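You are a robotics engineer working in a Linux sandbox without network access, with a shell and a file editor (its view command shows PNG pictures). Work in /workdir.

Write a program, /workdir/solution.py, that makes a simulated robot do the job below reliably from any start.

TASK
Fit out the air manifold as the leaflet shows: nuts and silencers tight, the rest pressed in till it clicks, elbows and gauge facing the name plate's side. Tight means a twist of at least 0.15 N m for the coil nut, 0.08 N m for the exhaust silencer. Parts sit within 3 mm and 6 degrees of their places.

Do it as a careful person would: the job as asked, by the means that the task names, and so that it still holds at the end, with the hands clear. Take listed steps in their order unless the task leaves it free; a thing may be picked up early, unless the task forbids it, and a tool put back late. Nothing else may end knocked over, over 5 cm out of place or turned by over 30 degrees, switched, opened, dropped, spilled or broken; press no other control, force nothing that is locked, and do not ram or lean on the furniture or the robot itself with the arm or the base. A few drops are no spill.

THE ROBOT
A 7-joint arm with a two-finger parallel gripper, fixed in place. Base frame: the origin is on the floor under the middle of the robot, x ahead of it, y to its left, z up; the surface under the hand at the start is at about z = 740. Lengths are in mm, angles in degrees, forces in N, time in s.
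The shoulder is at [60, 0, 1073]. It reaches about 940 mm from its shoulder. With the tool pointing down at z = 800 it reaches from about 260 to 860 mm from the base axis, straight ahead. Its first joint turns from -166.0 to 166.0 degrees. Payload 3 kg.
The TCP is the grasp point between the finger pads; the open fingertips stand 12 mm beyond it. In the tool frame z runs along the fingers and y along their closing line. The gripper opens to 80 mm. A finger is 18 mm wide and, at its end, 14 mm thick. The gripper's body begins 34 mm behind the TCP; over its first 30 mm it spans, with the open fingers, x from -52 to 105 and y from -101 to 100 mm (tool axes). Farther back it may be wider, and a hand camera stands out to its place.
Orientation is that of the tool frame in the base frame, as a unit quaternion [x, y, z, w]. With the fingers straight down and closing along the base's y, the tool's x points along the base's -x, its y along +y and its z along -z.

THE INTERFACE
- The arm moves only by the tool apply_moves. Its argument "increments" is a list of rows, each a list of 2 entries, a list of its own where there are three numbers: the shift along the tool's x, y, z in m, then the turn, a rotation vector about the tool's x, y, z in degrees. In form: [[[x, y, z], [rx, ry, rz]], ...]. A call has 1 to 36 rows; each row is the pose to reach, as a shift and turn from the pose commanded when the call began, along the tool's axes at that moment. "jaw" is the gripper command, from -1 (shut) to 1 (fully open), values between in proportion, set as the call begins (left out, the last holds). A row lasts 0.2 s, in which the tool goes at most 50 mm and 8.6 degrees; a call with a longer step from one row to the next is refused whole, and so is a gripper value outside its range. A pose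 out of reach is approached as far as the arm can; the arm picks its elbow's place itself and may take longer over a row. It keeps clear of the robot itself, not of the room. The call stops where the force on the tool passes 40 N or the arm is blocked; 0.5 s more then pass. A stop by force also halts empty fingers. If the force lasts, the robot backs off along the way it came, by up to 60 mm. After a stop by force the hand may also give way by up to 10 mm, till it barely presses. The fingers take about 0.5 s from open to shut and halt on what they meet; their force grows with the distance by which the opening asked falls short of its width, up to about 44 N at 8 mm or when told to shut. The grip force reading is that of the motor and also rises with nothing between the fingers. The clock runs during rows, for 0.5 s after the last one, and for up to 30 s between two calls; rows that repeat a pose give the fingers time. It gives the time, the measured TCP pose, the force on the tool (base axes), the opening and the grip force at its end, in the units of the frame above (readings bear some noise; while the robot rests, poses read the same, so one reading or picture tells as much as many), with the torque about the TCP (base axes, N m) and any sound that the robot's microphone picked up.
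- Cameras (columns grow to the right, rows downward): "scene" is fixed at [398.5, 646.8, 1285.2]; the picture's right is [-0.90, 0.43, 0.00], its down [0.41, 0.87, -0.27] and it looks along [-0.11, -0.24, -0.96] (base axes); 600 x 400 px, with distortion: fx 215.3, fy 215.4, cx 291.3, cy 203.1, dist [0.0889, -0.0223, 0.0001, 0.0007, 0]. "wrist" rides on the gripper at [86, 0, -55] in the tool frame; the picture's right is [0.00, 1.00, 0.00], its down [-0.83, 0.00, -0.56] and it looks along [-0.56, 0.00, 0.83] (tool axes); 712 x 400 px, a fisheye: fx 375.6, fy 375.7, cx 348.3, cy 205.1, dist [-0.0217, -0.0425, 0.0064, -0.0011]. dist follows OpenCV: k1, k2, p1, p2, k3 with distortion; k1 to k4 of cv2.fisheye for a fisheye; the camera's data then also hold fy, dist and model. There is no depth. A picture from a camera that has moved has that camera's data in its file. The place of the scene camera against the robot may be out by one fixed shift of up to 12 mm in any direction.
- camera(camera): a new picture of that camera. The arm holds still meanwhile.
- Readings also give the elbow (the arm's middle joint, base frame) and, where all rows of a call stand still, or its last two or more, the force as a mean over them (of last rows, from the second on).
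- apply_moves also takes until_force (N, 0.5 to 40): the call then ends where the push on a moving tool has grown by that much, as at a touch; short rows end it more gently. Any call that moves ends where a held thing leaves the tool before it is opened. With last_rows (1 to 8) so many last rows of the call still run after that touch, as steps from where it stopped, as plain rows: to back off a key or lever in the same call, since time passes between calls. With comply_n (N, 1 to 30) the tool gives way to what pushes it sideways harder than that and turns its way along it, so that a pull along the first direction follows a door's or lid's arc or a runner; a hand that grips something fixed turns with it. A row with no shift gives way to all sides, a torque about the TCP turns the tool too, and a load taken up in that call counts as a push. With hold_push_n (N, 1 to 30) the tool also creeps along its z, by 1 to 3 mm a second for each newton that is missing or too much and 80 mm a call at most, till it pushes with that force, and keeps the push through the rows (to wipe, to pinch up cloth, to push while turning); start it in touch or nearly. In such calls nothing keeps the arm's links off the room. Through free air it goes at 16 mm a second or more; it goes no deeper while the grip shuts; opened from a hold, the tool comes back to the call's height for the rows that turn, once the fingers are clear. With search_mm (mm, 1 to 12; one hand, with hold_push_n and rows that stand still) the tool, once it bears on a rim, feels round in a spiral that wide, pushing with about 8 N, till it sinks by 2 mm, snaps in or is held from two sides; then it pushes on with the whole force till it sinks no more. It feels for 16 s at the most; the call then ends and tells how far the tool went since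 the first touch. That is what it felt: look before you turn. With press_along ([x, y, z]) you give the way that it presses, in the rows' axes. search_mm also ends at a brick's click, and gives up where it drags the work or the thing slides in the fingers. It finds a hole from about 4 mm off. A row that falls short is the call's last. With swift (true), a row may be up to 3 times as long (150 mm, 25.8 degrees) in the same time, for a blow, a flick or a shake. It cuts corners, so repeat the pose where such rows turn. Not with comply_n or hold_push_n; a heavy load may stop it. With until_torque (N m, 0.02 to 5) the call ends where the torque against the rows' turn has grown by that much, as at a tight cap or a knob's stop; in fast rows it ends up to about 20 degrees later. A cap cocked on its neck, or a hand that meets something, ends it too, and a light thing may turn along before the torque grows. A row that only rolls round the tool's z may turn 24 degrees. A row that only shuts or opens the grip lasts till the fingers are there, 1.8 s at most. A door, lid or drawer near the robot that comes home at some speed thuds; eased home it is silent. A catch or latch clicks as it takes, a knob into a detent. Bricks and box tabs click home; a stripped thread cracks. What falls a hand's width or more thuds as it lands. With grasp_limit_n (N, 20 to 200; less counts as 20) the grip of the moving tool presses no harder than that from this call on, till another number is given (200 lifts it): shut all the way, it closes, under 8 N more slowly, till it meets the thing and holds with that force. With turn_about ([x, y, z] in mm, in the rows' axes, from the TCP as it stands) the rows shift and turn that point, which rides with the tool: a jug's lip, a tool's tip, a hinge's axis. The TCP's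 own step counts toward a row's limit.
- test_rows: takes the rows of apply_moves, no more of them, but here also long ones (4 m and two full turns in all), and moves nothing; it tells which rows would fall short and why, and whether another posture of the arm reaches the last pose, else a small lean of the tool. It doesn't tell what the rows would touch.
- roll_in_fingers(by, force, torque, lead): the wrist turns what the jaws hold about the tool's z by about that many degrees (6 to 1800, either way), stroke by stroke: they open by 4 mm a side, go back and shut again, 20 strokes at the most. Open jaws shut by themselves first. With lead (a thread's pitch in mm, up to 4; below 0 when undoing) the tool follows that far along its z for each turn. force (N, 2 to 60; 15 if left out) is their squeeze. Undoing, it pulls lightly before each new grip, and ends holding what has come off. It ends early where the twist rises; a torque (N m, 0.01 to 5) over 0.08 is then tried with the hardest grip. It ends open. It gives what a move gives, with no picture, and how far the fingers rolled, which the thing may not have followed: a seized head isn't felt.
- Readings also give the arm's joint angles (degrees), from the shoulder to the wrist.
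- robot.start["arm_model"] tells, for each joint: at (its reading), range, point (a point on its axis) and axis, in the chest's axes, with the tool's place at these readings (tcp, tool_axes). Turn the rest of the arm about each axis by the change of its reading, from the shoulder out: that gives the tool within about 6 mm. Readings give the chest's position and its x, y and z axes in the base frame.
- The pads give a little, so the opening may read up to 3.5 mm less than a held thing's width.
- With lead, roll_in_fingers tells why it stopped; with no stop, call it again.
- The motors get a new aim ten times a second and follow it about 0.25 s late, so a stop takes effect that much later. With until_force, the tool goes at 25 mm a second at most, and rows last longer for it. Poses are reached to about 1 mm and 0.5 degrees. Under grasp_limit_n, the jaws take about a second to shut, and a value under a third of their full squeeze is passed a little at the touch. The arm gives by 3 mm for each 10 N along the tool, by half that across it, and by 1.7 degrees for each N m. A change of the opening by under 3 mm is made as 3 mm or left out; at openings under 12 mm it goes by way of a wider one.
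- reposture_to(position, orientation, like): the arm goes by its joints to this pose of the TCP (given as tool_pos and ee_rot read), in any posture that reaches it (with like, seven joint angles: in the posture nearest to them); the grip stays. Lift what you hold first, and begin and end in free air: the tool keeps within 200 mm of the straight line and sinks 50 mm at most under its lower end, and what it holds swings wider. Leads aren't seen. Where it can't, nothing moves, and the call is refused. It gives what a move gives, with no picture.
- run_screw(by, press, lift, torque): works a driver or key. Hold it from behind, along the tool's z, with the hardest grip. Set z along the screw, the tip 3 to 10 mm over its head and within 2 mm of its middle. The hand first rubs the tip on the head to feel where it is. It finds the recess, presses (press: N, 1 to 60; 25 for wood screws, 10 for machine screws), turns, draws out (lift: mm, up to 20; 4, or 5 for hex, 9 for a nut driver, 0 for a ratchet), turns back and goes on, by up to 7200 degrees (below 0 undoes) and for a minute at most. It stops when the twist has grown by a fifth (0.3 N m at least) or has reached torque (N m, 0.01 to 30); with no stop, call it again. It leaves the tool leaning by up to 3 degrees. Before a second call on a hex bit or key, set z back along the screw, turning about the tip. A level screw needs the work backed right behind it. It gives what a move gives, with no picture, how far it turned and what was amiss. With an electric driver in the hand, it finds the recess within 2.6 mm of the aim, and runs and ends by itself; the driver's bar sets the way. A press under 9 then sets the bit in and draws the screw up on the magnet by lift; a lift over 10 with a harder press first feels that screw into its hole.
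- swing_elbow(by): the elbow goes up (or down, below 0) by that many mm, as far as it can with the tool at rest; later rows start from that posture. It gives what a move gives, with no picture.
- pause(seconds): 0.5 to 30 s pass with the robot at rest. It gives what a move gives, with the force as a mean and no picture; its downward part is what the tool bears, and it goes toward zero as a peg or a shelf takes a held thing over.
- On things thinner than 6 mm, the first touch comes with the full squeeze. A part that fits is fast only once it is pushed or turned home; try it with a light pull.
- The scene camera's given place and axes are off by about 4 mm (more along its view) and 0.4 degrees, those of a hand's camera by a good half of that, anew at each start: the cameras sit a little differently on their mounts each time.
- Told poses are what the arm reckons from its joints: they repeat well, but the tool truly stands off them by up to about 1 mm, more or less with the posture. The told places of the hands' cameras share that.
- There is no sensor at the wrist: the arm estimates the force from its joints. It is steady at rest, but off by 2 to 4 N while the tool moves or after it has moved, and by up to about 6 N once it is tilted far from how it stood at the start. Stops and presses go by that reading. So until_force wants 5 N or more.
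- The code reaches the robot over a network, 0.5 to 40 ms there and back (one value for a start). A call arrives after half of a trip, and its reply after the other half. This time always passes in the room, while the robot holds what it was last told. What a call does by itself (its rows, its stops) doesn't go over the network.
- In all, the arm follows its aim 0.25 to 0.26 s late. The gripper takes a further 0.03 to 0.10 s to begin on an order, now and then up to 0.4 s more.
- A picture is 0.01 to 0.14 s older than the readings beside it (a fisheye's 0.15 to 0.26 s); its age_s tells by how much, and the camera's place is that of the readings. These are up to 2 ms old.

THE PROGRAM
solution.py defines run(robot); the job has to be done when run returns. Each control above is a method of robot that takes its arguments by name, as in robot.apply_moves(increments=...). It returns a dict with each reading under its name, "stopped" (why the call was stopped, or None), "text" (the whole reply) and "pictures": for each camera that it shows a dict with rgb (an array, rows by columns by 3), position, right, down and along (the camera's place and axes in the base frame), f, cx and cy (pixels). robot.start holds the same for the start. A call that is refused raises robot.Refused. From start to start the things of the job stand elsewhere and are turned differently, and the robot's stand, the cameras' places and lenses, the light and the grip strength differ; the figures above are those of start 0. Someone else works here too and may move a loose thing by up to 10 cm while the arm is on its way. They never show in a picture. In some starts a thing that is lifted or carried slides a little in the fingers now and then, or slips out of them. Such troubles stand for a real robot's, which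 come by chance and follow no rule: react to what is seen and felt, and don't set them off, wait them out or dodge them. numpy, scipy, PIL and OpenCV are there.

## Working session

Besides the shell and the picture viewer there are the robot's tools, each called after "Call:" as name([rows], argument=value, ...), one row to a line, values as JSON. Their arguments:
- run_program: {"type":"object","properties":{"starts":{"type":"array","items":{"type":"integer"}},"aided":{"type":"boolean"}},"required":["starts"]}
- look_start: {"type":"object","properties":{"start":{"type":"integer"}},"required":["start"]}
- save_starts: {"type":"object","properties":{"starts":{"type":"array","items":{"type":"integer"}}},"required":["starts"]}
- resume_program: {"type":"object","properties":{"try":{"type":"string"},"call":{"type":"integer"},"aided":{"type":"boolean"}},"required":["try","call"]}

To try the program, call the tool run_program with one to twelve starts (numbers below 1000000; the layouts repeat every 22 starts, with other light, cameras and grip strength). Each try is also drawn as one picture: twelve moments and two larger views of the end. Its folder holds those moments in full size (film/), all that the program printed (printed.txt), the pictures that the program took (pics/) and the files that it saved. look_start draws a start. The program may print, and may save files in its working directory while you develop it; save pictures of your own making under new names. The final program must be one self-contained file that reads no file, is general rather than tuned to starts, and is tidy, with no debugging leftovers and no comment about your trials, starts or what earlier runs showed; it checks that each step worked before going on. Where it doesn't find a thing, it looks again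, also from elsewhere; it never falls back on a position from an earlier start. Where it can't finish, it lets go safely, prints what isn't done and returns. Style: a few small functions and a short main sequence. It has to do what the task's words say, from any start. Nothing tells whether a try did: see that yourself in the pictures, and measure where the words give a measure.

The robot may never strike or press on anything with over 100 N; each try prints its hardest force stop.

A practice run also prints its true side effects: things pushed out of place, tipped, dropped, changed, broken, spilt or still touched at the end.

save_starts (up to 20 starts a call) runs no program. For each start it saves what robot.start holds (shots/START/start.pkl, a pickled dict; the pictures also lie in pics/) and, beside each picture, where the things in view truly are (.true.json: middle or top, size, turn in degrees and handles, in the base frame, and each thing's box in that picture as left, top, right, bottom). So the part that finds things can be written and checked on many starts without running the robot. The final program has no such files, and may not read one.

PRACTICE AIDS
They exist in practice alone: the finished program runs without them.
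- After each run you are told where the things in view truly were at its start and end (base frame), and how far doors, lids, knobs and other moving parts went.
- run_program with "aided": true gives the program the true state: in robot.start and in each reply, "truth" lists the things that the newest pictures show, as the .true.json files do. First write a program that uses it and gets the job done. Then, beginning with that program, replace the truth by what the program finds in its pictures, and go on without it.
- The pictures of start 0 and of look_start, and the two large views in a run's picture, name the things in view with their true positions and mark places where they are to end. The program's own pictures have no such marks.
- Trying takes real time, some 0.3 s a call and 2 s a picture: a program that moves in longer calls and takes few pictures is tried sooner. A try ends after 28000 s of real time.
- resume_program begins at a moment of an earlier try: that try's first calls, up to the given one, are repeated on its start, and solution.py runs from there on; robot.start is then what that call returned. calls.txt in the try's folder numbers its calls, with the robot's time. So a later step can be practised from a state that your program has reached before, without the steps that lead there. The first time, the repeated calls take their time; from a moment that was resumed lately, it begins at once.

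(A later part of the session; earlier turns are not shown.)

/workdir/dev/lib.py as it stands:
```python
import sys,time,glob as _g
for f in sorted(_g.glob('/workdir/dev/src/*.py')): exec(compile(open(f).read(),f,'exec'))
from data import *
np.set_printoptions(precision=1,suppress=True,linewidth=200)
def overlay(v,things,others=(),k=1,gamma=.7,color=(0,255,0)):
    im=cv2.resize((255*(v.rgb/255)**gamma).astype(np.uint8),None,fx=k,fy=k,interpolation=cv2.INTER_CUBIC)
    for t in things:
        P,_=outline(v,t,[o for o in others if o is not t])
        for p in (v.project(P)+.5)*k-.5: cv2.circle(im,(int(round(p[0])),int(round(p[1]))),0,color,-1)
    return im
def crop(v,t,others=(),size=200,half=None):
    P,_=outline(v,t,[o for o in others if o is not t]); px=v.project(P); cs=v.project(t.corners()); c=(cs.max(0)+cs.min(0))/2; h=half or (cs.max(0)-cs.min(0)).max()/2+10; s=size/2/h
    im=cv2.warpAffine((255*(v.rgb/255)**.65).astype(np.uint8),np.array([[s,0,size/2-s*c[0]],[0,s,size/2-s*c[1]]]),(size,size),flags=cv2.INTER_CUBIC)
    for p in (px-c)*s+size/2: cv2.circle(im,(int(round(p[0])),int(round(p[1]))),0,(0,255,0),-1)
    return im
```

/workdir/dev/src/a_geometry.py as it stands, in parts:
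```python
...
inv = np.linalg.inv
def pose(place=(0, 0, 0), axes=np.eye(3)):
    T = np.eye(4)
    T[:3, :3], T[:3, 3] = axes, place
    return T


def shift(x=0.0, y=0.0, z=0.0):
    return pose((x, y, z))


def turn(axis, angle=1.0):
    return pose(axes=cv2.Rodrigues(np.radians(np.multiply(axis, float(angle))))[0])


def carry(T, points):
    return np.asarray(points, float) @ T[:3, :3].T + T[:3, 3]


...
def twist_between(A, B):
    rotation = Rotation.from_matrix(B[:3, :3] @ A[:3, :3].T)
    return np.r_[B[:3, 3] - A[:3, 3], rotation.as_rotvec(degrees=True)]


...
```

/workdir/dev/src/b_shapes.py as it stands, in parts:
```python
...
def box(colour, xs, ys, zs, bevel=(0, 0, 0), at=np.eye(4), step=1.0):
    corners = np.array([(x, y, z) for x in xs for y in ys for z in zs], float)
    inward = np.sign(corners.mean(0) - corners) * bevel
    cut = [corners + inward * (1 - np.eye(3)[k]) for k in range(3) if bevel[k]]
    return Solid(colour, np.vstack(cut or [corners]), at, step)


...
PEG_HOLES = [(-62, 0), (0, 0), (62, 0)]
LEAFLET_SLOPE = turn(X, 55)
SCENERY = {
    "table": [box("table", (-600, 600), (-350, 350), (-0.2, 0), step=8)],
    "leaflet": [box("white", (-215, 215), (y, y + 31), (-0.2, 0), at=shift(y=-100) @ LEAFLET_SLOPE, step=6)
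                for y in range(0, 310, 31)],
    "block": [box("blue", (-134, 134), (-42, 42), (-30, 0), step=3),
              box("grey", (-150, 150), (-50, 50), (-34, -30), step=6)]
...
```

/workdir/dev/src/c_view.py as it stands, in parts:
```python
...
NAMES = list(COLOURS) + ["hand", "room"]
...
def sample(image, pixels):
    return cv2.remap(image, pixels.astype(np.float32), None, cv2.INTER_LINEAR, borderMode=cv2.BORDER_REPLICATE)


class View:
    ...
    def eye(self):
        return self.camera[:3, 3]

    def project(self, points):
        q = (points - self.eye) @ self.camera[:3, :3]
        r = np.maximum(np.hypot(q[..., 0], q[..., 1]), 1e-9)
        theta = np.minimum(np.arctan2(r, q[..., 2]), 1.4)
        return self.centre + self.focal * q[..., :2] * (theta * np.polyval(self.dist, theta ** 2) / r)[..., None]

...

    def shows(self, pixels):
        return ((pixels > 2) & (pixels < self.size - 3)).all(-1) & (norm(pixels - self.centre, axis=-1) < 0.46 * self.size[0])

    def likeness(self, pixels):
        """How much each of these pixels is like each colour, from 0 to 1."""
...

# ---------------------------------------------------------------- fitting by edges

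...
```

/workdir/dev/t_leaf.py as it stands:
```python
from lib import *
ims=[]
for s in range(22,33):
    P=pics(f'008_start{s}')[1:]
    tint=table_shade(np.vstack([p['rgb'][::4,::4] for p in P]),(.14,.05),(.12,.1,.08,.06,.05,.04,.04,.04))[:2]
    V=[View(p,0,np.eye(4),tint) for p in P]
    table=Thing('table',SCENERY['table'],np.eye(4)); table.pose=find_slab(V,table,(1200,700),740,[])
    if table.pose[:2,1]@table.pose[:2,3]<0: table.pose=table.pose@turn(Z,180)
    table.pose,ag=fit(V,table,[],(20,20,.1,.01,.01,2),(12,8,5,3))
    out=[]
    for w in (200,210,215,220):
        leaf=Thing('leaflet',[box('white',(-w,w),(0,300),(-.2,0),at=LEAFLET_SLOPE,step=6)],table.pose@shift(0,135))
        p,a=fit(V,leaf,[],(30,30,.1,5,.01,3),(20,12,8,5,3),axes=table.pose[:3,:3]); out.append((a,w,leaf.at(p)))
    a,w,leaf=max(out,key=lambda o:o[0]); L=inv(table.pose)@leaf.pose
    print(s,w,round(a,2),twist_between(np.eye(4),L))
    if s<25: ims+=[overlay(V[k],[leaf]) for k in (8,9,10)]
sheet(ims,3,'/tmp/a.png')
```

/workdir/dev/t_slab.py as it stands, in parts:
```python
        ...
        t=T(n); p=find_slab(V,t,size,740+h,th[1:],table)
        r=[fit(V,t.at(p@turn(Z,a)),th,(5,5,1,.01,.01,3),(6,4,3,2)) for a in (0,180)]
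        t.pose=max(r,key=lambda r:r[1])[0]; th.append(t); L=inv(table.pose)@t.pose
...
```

View /tmp/a.png

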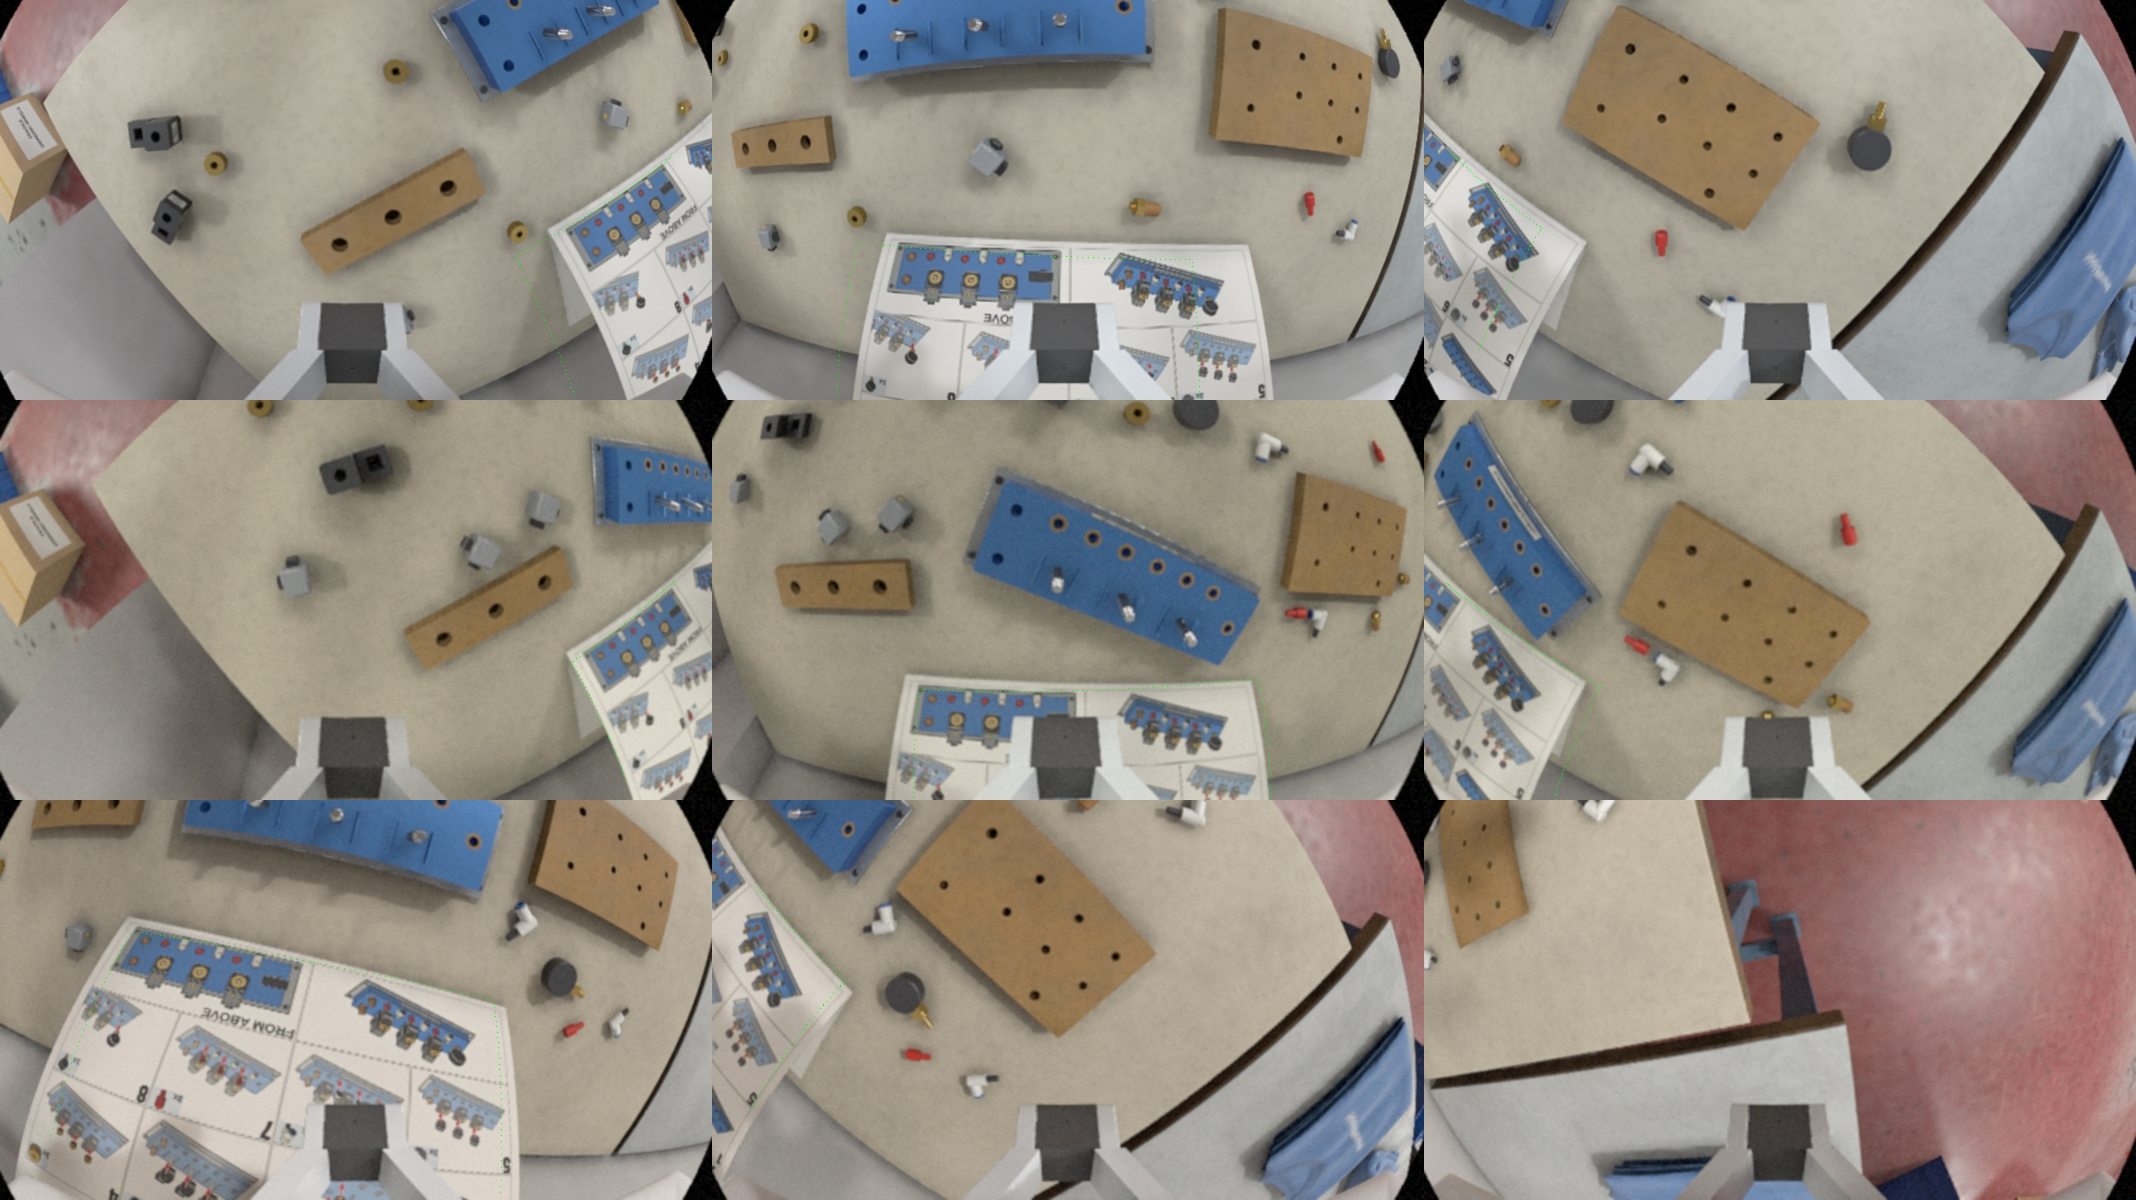

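```bash
cd /workdir/dev; python - <<'E'
s=open('src/b_shapes.py').read()
a=s.index('    "leaflet": ['); b=s.index('    "block":')
s=s[:a]+'    "leaflet": [box("white", (-210, 210), (0, 297), (-0.2, 0), at=LEAFLET_SLOPE, step=6)],\n'+s[b:]
s=s.replace('turn(X, 55)','turn(X, 63)')
open('src/b_shapes.py','w').write(s)
s=open('src/c_view.py').read()
s=s.replace('''# ---------------------------------------------------------------- fitting by edges''','''def find_leaflet(views, table):
    """The pose of the leaflet, from where its foot and its sides hide the table."""
    rim = np.array([(x, 0, 0, 0, -1, 0) for x in range(-200, 201, 40)]
                   + [(210 * side, y, 0, side, 0, 0) for side in (-1, 1) for y in range(20, 120, 20)])
    places = np.array([(x, y, 0) for x in range(-400, 401, 8) for y in range(0, 300, 6)])
    bare = [view.likeness(view.pixels())[NAMES.index("table")] for view in views]
    best = -np.inf, None
    for yaw in range(-12, 13, 3):
        score = np.zeros(len(places))
        for side in (-1, 1):
            border = carry(turn(Z, yaw) @ LEAFLET_SLOPE, rim[:, :3] + 7 * side * rim[:, 3:])
            points = carry(table.pose, places[:, None] + border)
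            for view, image in zip(views, bare):
                pixels = view.project(points)
                score += side * ((sample(image, pixels) - 0.3) * view.shows(pixels)).sum(1)
        if score.max() > best[0]:
            best = score.max(), table.pose @ pose(places[score.argmax()]) @ turn(Z, yaw)
    return best[1]


# ---------------------------------------------------------------- fitting by edges''')
s=s.replace('''    def shows(self''','''    def pixels(self, step=1):
        return np.stack(np.meshgrid(*(np.arange(0, n, step) for n in self.size)), -1)

    def shows(self''')
open('src/c_view.py','w').write(s)
s=open('t_leaf.py').read()
s=s.replace("    out=[]\n","    out=[]; t0=time.time(); L0=find_leaflet(V,table); print(time.time()-t0,twist_between(np.eye(4),inv(table.pose)@L0))\n").replace("table.pose@shift(0,135))","L0)").replace("(20,12,8,5,3)","(6,4,3,2)").replace("(200,210,215,220)","(205,208,210,212,215)")
open('t_leaf.py','w').write(s)
E
python t_leaf.py
```

```text
2.6148226261138916 [-56. 120.   0.   0.   0.  -0.]
22 205 0.35 [-56.6 119.6  -0.   -7.   -0.   -0. ]
2.5359253883361816 [ 24. 120.  -0.  -0.  -0.  -0.]
23 208 0.52 [ 22.9 121.6   0.   -3.1   0.   -1. ]
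2.621375560760498 [ -8. 126.   0.   0.  -0.   0.]
24 210 0.53 [ -7.2 126.9  -0.   -2.7   0.   -0.8]
2.584271192550659 [ 64. 120.   0.   0.   0.   0.]
25 210 0.42 [ 60.7 120.2   0.   -1.1   0.   -1.5]
2.6055121421813965 [-16. 132.   0.  -0.   0.  -0.]
26 210 0.48 [-21.9 131.8   0.   -2.3   0.   -0.2]
2.640986204147339 [-16. 132.   0.   0.  -0.  -3.]
27 210 0.47 [-11.1 133.9   0.   -0.3  -0.   -1.9]
2.6014773845672607 [ 32. 120.   0.  -0.   0.   0.]
28 205 0.47 [ 32.1 120.5   0.   -2.3  -0.   -1.4]
2.4774415493011475 [  8. 132.  -0.  -0.  -0.  -0.]
29 212 0.42 [  9.3 134.8   0.   -0.2  -0.    1.6]
2.4416306018829346 [ 56. 132.   0.  -0.   0.  -3.]
30 210 0.58 [ 60.8 131.5   0.   -2.3  -0.1  -2.9]
2.4597561359405518 [ 24. 132.   0.   0.  -0.  -3.]
31 212 0.64 [ 23.4 131.    0.   -2.1  -0.1  -2.6]
2.494591236114502 [ 56. 132.   0.  -0.  -0.   0.]
32 210 0.65 [ 57.5 133.1   0.   -1.1   0.    1.5]
```

View /tmp/a.png

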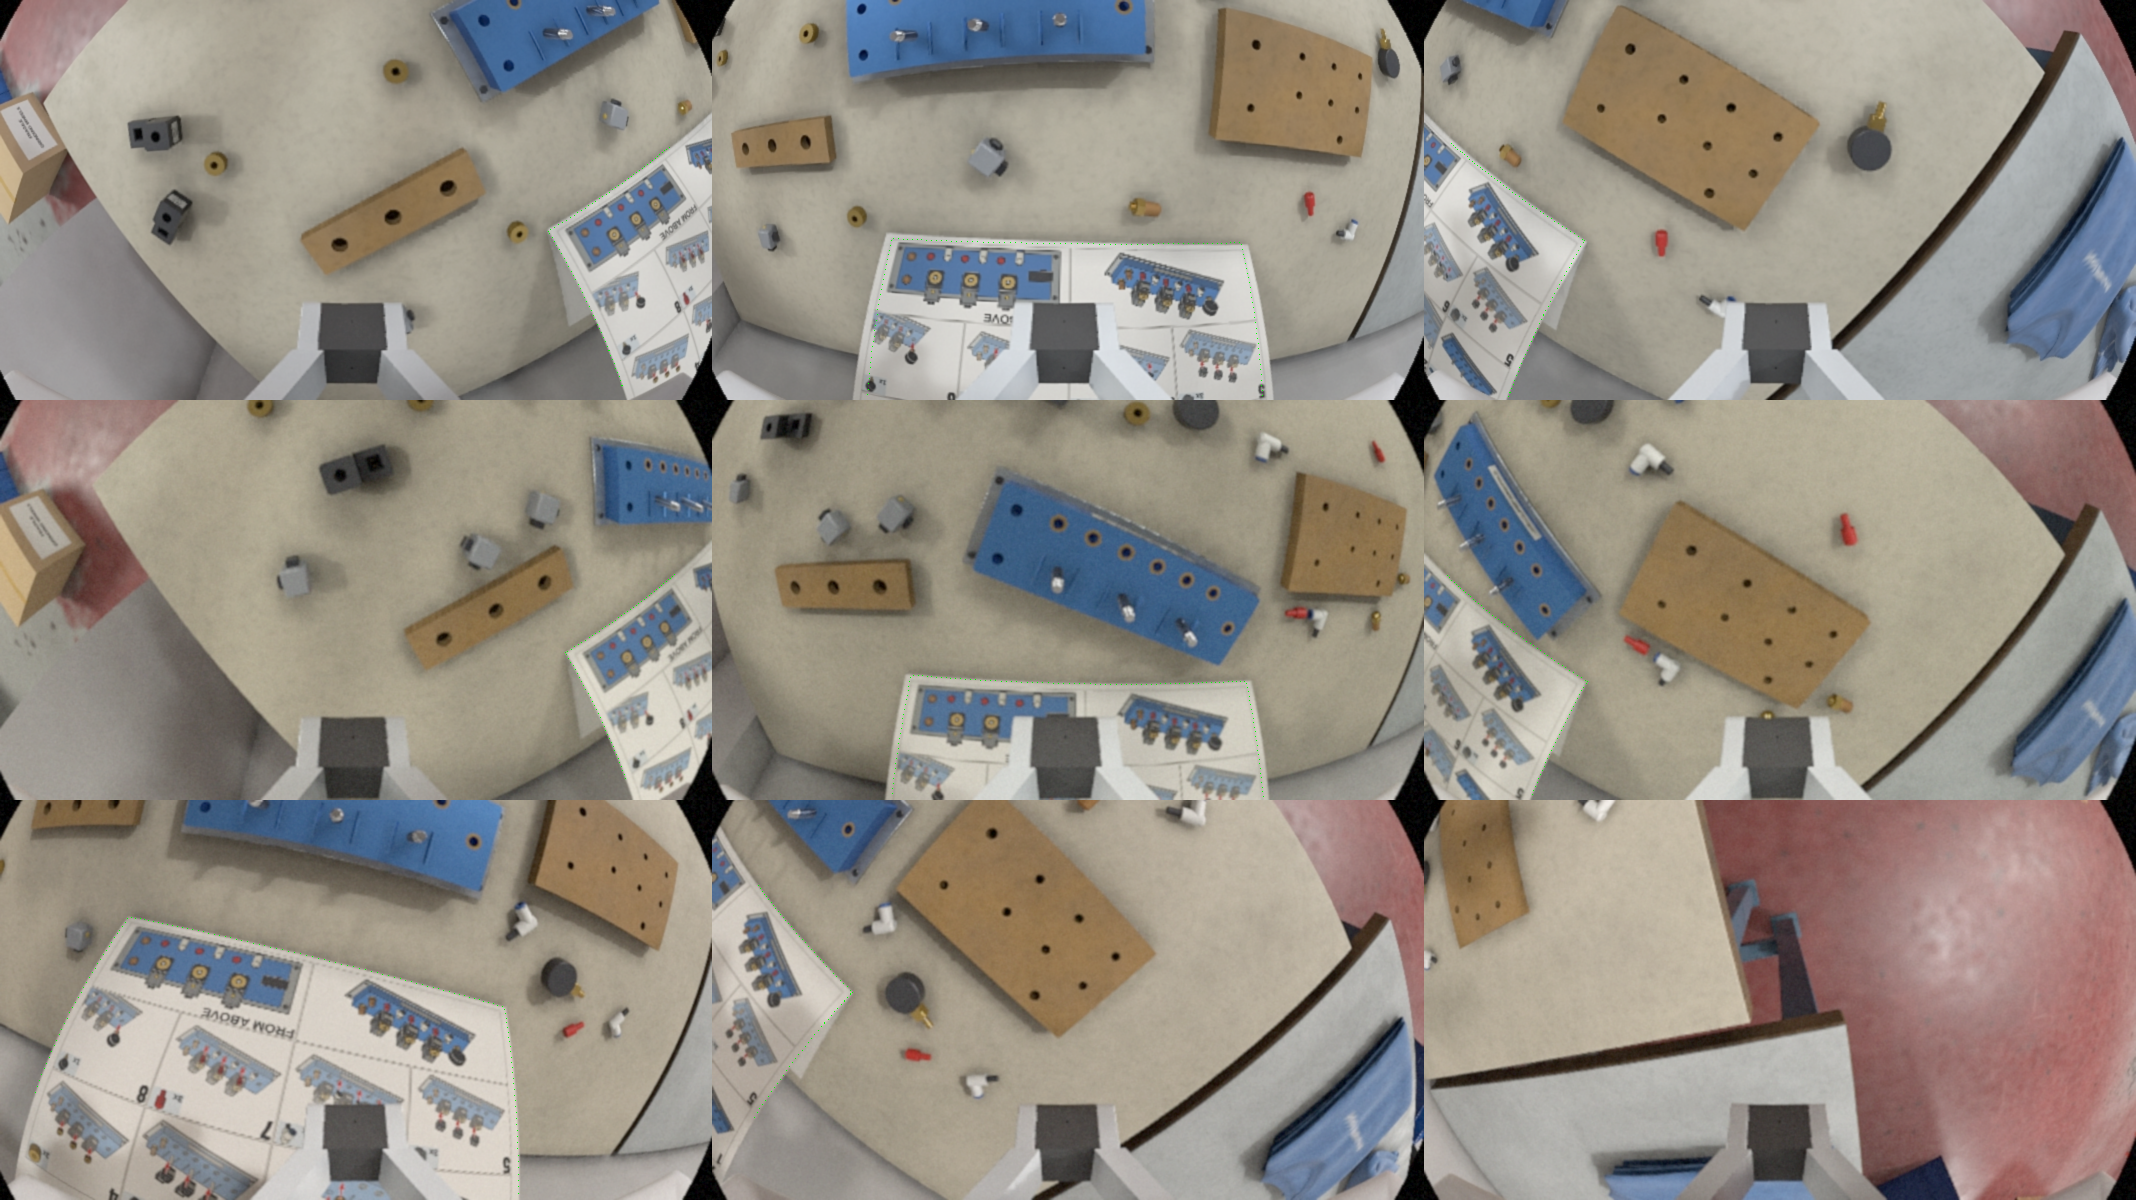

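```bash
cd /workdir; ls; ls dev dev/src; wc -l dev/src/*; cat dev/src/a_geometry.py dev/src/b_shapes.py
```

```text
dev
pics
runs
shots
solution.py
start0
dev:
cam.py
chk.py
data.py
e1.py
e2.py
e3.py
exp_lib.py
h.py
kin.py
lib.py
lib0.py
m1.py
m2.py
mke.sh
old
pr.sh
src
t_col.py
t_dims.py
t_dims2.py
t_ik.py
t_leaf.py
t_map.py
t_rack.py
t_slab.py

dev/src:
a_geometry.py
b_shapes.py
c_view.py
e_arm.py
   62 dev/src/a_geometry.py
  109 dev/src/b_shapes.py
  265 dev/src/c_view.py
   68 dev/src/e_arm.py
  504 total
"""Fits out the air manifold in the leaflet's order.

Lengths are in mm, angles in degrees; a pose is a 4 x 4 matrix in the base frame.
"""
from dataclasses import dataclass

import cv2
import numpy as np
from scipy.spatial import ConvexHull
from scipy.spatial.transform import Rotation

# ---------------------------------------------------------------- poses

X, Y, Z = np.eye(3)
norm = np.linalg.norm
inv = np.linalg.inv


def pose(place=(0, 0, 0), axes=np.eye(3)):
    T = np.eye(4)
    T[:3, :3], T[:3, 3] = axes, place
    return T


def shift(x=0.0, y=0.0, z=0.0):
    return pose((x, y, z))


def turn(axis, angle=1.0):
    return pose(axes=cv2.Rodrigues(np.radians(np.multiply(axis, float(angle))))[0])


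def carry(T, points):
    return np.asarray(points, float) @ T[:3, :3].T + T[:3, 3]


def nudged(T, twist):
    """T shifted by twist[:3] and turned about its own origin by twist[3:]."""
    return pose(T[:3, 3] + twist[:3], (turn(twist[3:]) @ T)[:3, :3])


def twist_between(A, B):
    rotation = Rotation.from_matrix(B[:3, :3] @ A[:3, :3].T)
    return np.r_[B[:3, 3] - A[:3, 3], rotation.as_rotvec(degrees=True)]


def heading(v):
    return np.degrees(np.arctan2(v[1], v[0]))


def unit(v):
    return v / np.maximum(norm(v, axis=-1, keepdims=True), 1e-9)


def angle_between(a, b):
    return np.degrees(np.arccos(np.clip(unit(a) @ unit(b), -1, 1)))


def wrapped(angle):
    return (angle + 180) % 360 - 180


# ---------------------------------------------------------------- shapes

class Solid:
    """A convex piece of one colour, with points spread along its edges."""

    def __init__(self, colour, corners, at=np.eye(4), step=1.0):
        self.colour, self.corners = colour, carry(at, corners)
        self.centre = (self.corners.min(0) + self.corners.max(0)) / 2
        self.radius = norm(self.corners - self.centre, axis=1).max()
        hull = ConvexHull(self.corners)
        self.planes = np.unique(hull.equations.round(4), axis=0)
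        samples = []
        for i, (facet, others) in enumerate(zip(hull.simplices, hull.neighbors)):
            for k, j in enumerate(others):
                n1, n2 = hull.equations[i, :3], hull.equations[j, :3]
                if i < j and n1 @ n2 < 0.999:
                    a, b = self.corners[np.delete(facet, k)]
                    count = max(1, round(norm(b - a) / step))
                    samples += [(a + (b - a) * (s + 0.5) / count, unit(b - a), n1, n2) for s in range(count)]
        self.edges = np.array(samples)

    def depth(self, eye, rays):
        """How far each ray runs till it meets the solid."""
        slope = rays @ self.planes[:, :3].T
        t = -(self.planes[:, :3] @ eye + self.planes[:, 3]) / np.where(slope == 0, 1e-12, slope)
        enter, leave = np.where(slope < 0, t, 0).max(1), np.where(slope >= 0, t, np.inf).min(1)
        return np.where(enter < leave, enter, np.inf)


def rod(colour, *rings, sides=20, at=np.eye(4)):
    """A round or many-sided bar along z; each ring is (z, width)."""
    a = np.arange(sides) * 2 * np.pi / sides
    return Solid(colour, [(w / 2 * np.cos(t), w / 2 * np.sin(t), z) for z, w in rings for t in a], at)


def box(colour, xs, ys, zs, bevel=(0, 0, 0), at=np.eye(4), step=1.0):
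    corners = np.array([(x, y, z) for x in xs for y in ys for z in zs], float)
    inward = np.sign(corners.mean(0) - corners) * bevel
    cut = [corners + inward * (1 - np.eye(3)[k]) for k in range(3) if bevel[k]]
    return Solid(colour, np.vstack(cut or [corners]), at, step)


def disc(colour, width, x, y, z, at=np.eye(4)):
    return rod(colour, (z - 0.1, width), (z + 0.05, width), at=at @ shift(x, y))


def stem(colour):
    return rod(colour, (-14, 6), (-13.2, 7.6), (0, 7.6))


@dataclass(eq=False)
class Thing:
    name: str
    solids: list
    pose: np.ndarray

    def corners(self):
        return carry(self.pose, np.vstack([s.corners for s in self.solids]))

    def centre(self):
        corners = np.vstack([s.corners for s in self.solids])
        return carry(self.pose, (corners.min(0) + corners.max(0)) / 2)

    def at(self, T):
        return Thing(self.name, self.solids, T)


# ---------------------------------------------------------------- the things of the job

# A part's z points up from its shoulder when it is fitted; its -y then faces the name plate's side.
FRONT = turn(X, 90)
SHAPES = {
    "silencer": [rod("wood", (9, 15), (25.5, 15), (28, 10)), rod("brass", (0, 19.5), (9, 19.5), sides=6, at=turn(Z, 30)),
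                 rod("brass", (-5, 9.2), (0, 9.2))],
    "coil": [box("black", (-14, 14), (-15, 15), (0, 32), (2.5, 2.5, 0)), box("black", (-14, 14), (17, 45), (0, 14)),
             disc("black", 11.3, 0, 0, 32), box("black", (-7.2, 7.2), (23.8, 38.2), (13.9, 14.05)),
             box("white", (-9, 9), (-15.05, -14.9), (11, 23))],
    "nut": [rod("brass", (0, 22.6), (12, 22.6), sides=28), disc("brass", 8, 0, 0, 12)],
    "plug": [box("grey", (-13, 13), (-13, 13), (0, 26), (1.5, 1.5, 1.5)), box("black", (-5.9, 5.9), (-5.9, 5.9), (-8, 0)),
             rod("black", (-18, 14), (-13, 14), sides=8, at=shift(z=13) @ FRONT @ turn(Z, 22.5)),
             disc("brass", 6, 0, -5, 26.3)],
    "elbow": [rod("white", (0, 14), (22, 14), (24, 10)), rod("white", (0, 13.6), (20, 13.6), at=shift(z=16) @ FRONT),
              rod("blue", (20, 12), (23, 12), at=shift(z=16) @ FRONT), stem("black")],
    "cap": [rod("red", (0, 14), (15, 14), (16, 12)), stem("red")],
    "gauge": [rod("black", (-10, 38.5), (-9, 40.5), (9, 40.5), (10, 38.5), sides=32, at=shift(z=33) @ FRONT),
              disc("white", 35, 0, 0, 10, at=shift(z=33) @ FRONT),
              box("brass", (-6.8, 6.8), (-6.8, 6.8), (0, 14)), stem("brass")],
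}

# The block and the racks have their origin in the middle of their top.
PORTS = [(x, -26) for x in range(-80, 81, 32)] + [(-117, 0)]
EXHAUSTS = [(117, 23), (117, -23)]
STEMS = [(0, 14), (-64, 14), (64, 14)]
STEM_HOLES = [(x, y) for x in (-85, -35, 15) for y in (-34, 8)] + [(75, 30)]
THREAD_HOLES = [(-60, 48), (75, -34)]
PEG_HOLES = [(-62, 0), (0, 0), (62, 0)]
LEAFLET_SLOPE = turn(X, 63)
SCENERY = {
    "table": [box("table", (-600, 600), (-350, 350), (-0.2, 0), step=8)],
    "leaflet": [box("white", (-210, 210), (0, 297), (-0.2, 0), at=LEAFLET_SLOPE, step=6)],
    "block": [box("blue", (-134, 134), (-42, 42), (-30, 0), step=3),
              box("grey", (-150, 150), (-50, 50), (-34, -30), step=6)]
             + [disc("brass", 15, *at, 0) for at in PORTS] + [disc("black", 8.9, *at, 0.1) for at in PORTS]
             + [disc("black", 10.3, *at, 0) for at in EXHAUSTS]
             + [rod("grey", *rings, at=shift(*at)) for at in STEMS for rings in (((0, 10), (30, 10)), ((30, 8), (41, 8)))],
    "rack": [box("wood", (-110, 110), (-65, 65), (-20, 0), step=3)]
            + [disc("black", 8.4, *at, 0) for at in STEM_HOLES] + [disc("black", 10.2, *at, 0) for at in THREAD_HOLES],
    "plug rack": [box("wood", (-95, 95), (-25, 25), (-16, 0), step=3)] + [disc("black", 17.4, *at, 0) for at in PEG_HOLES],
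}
```

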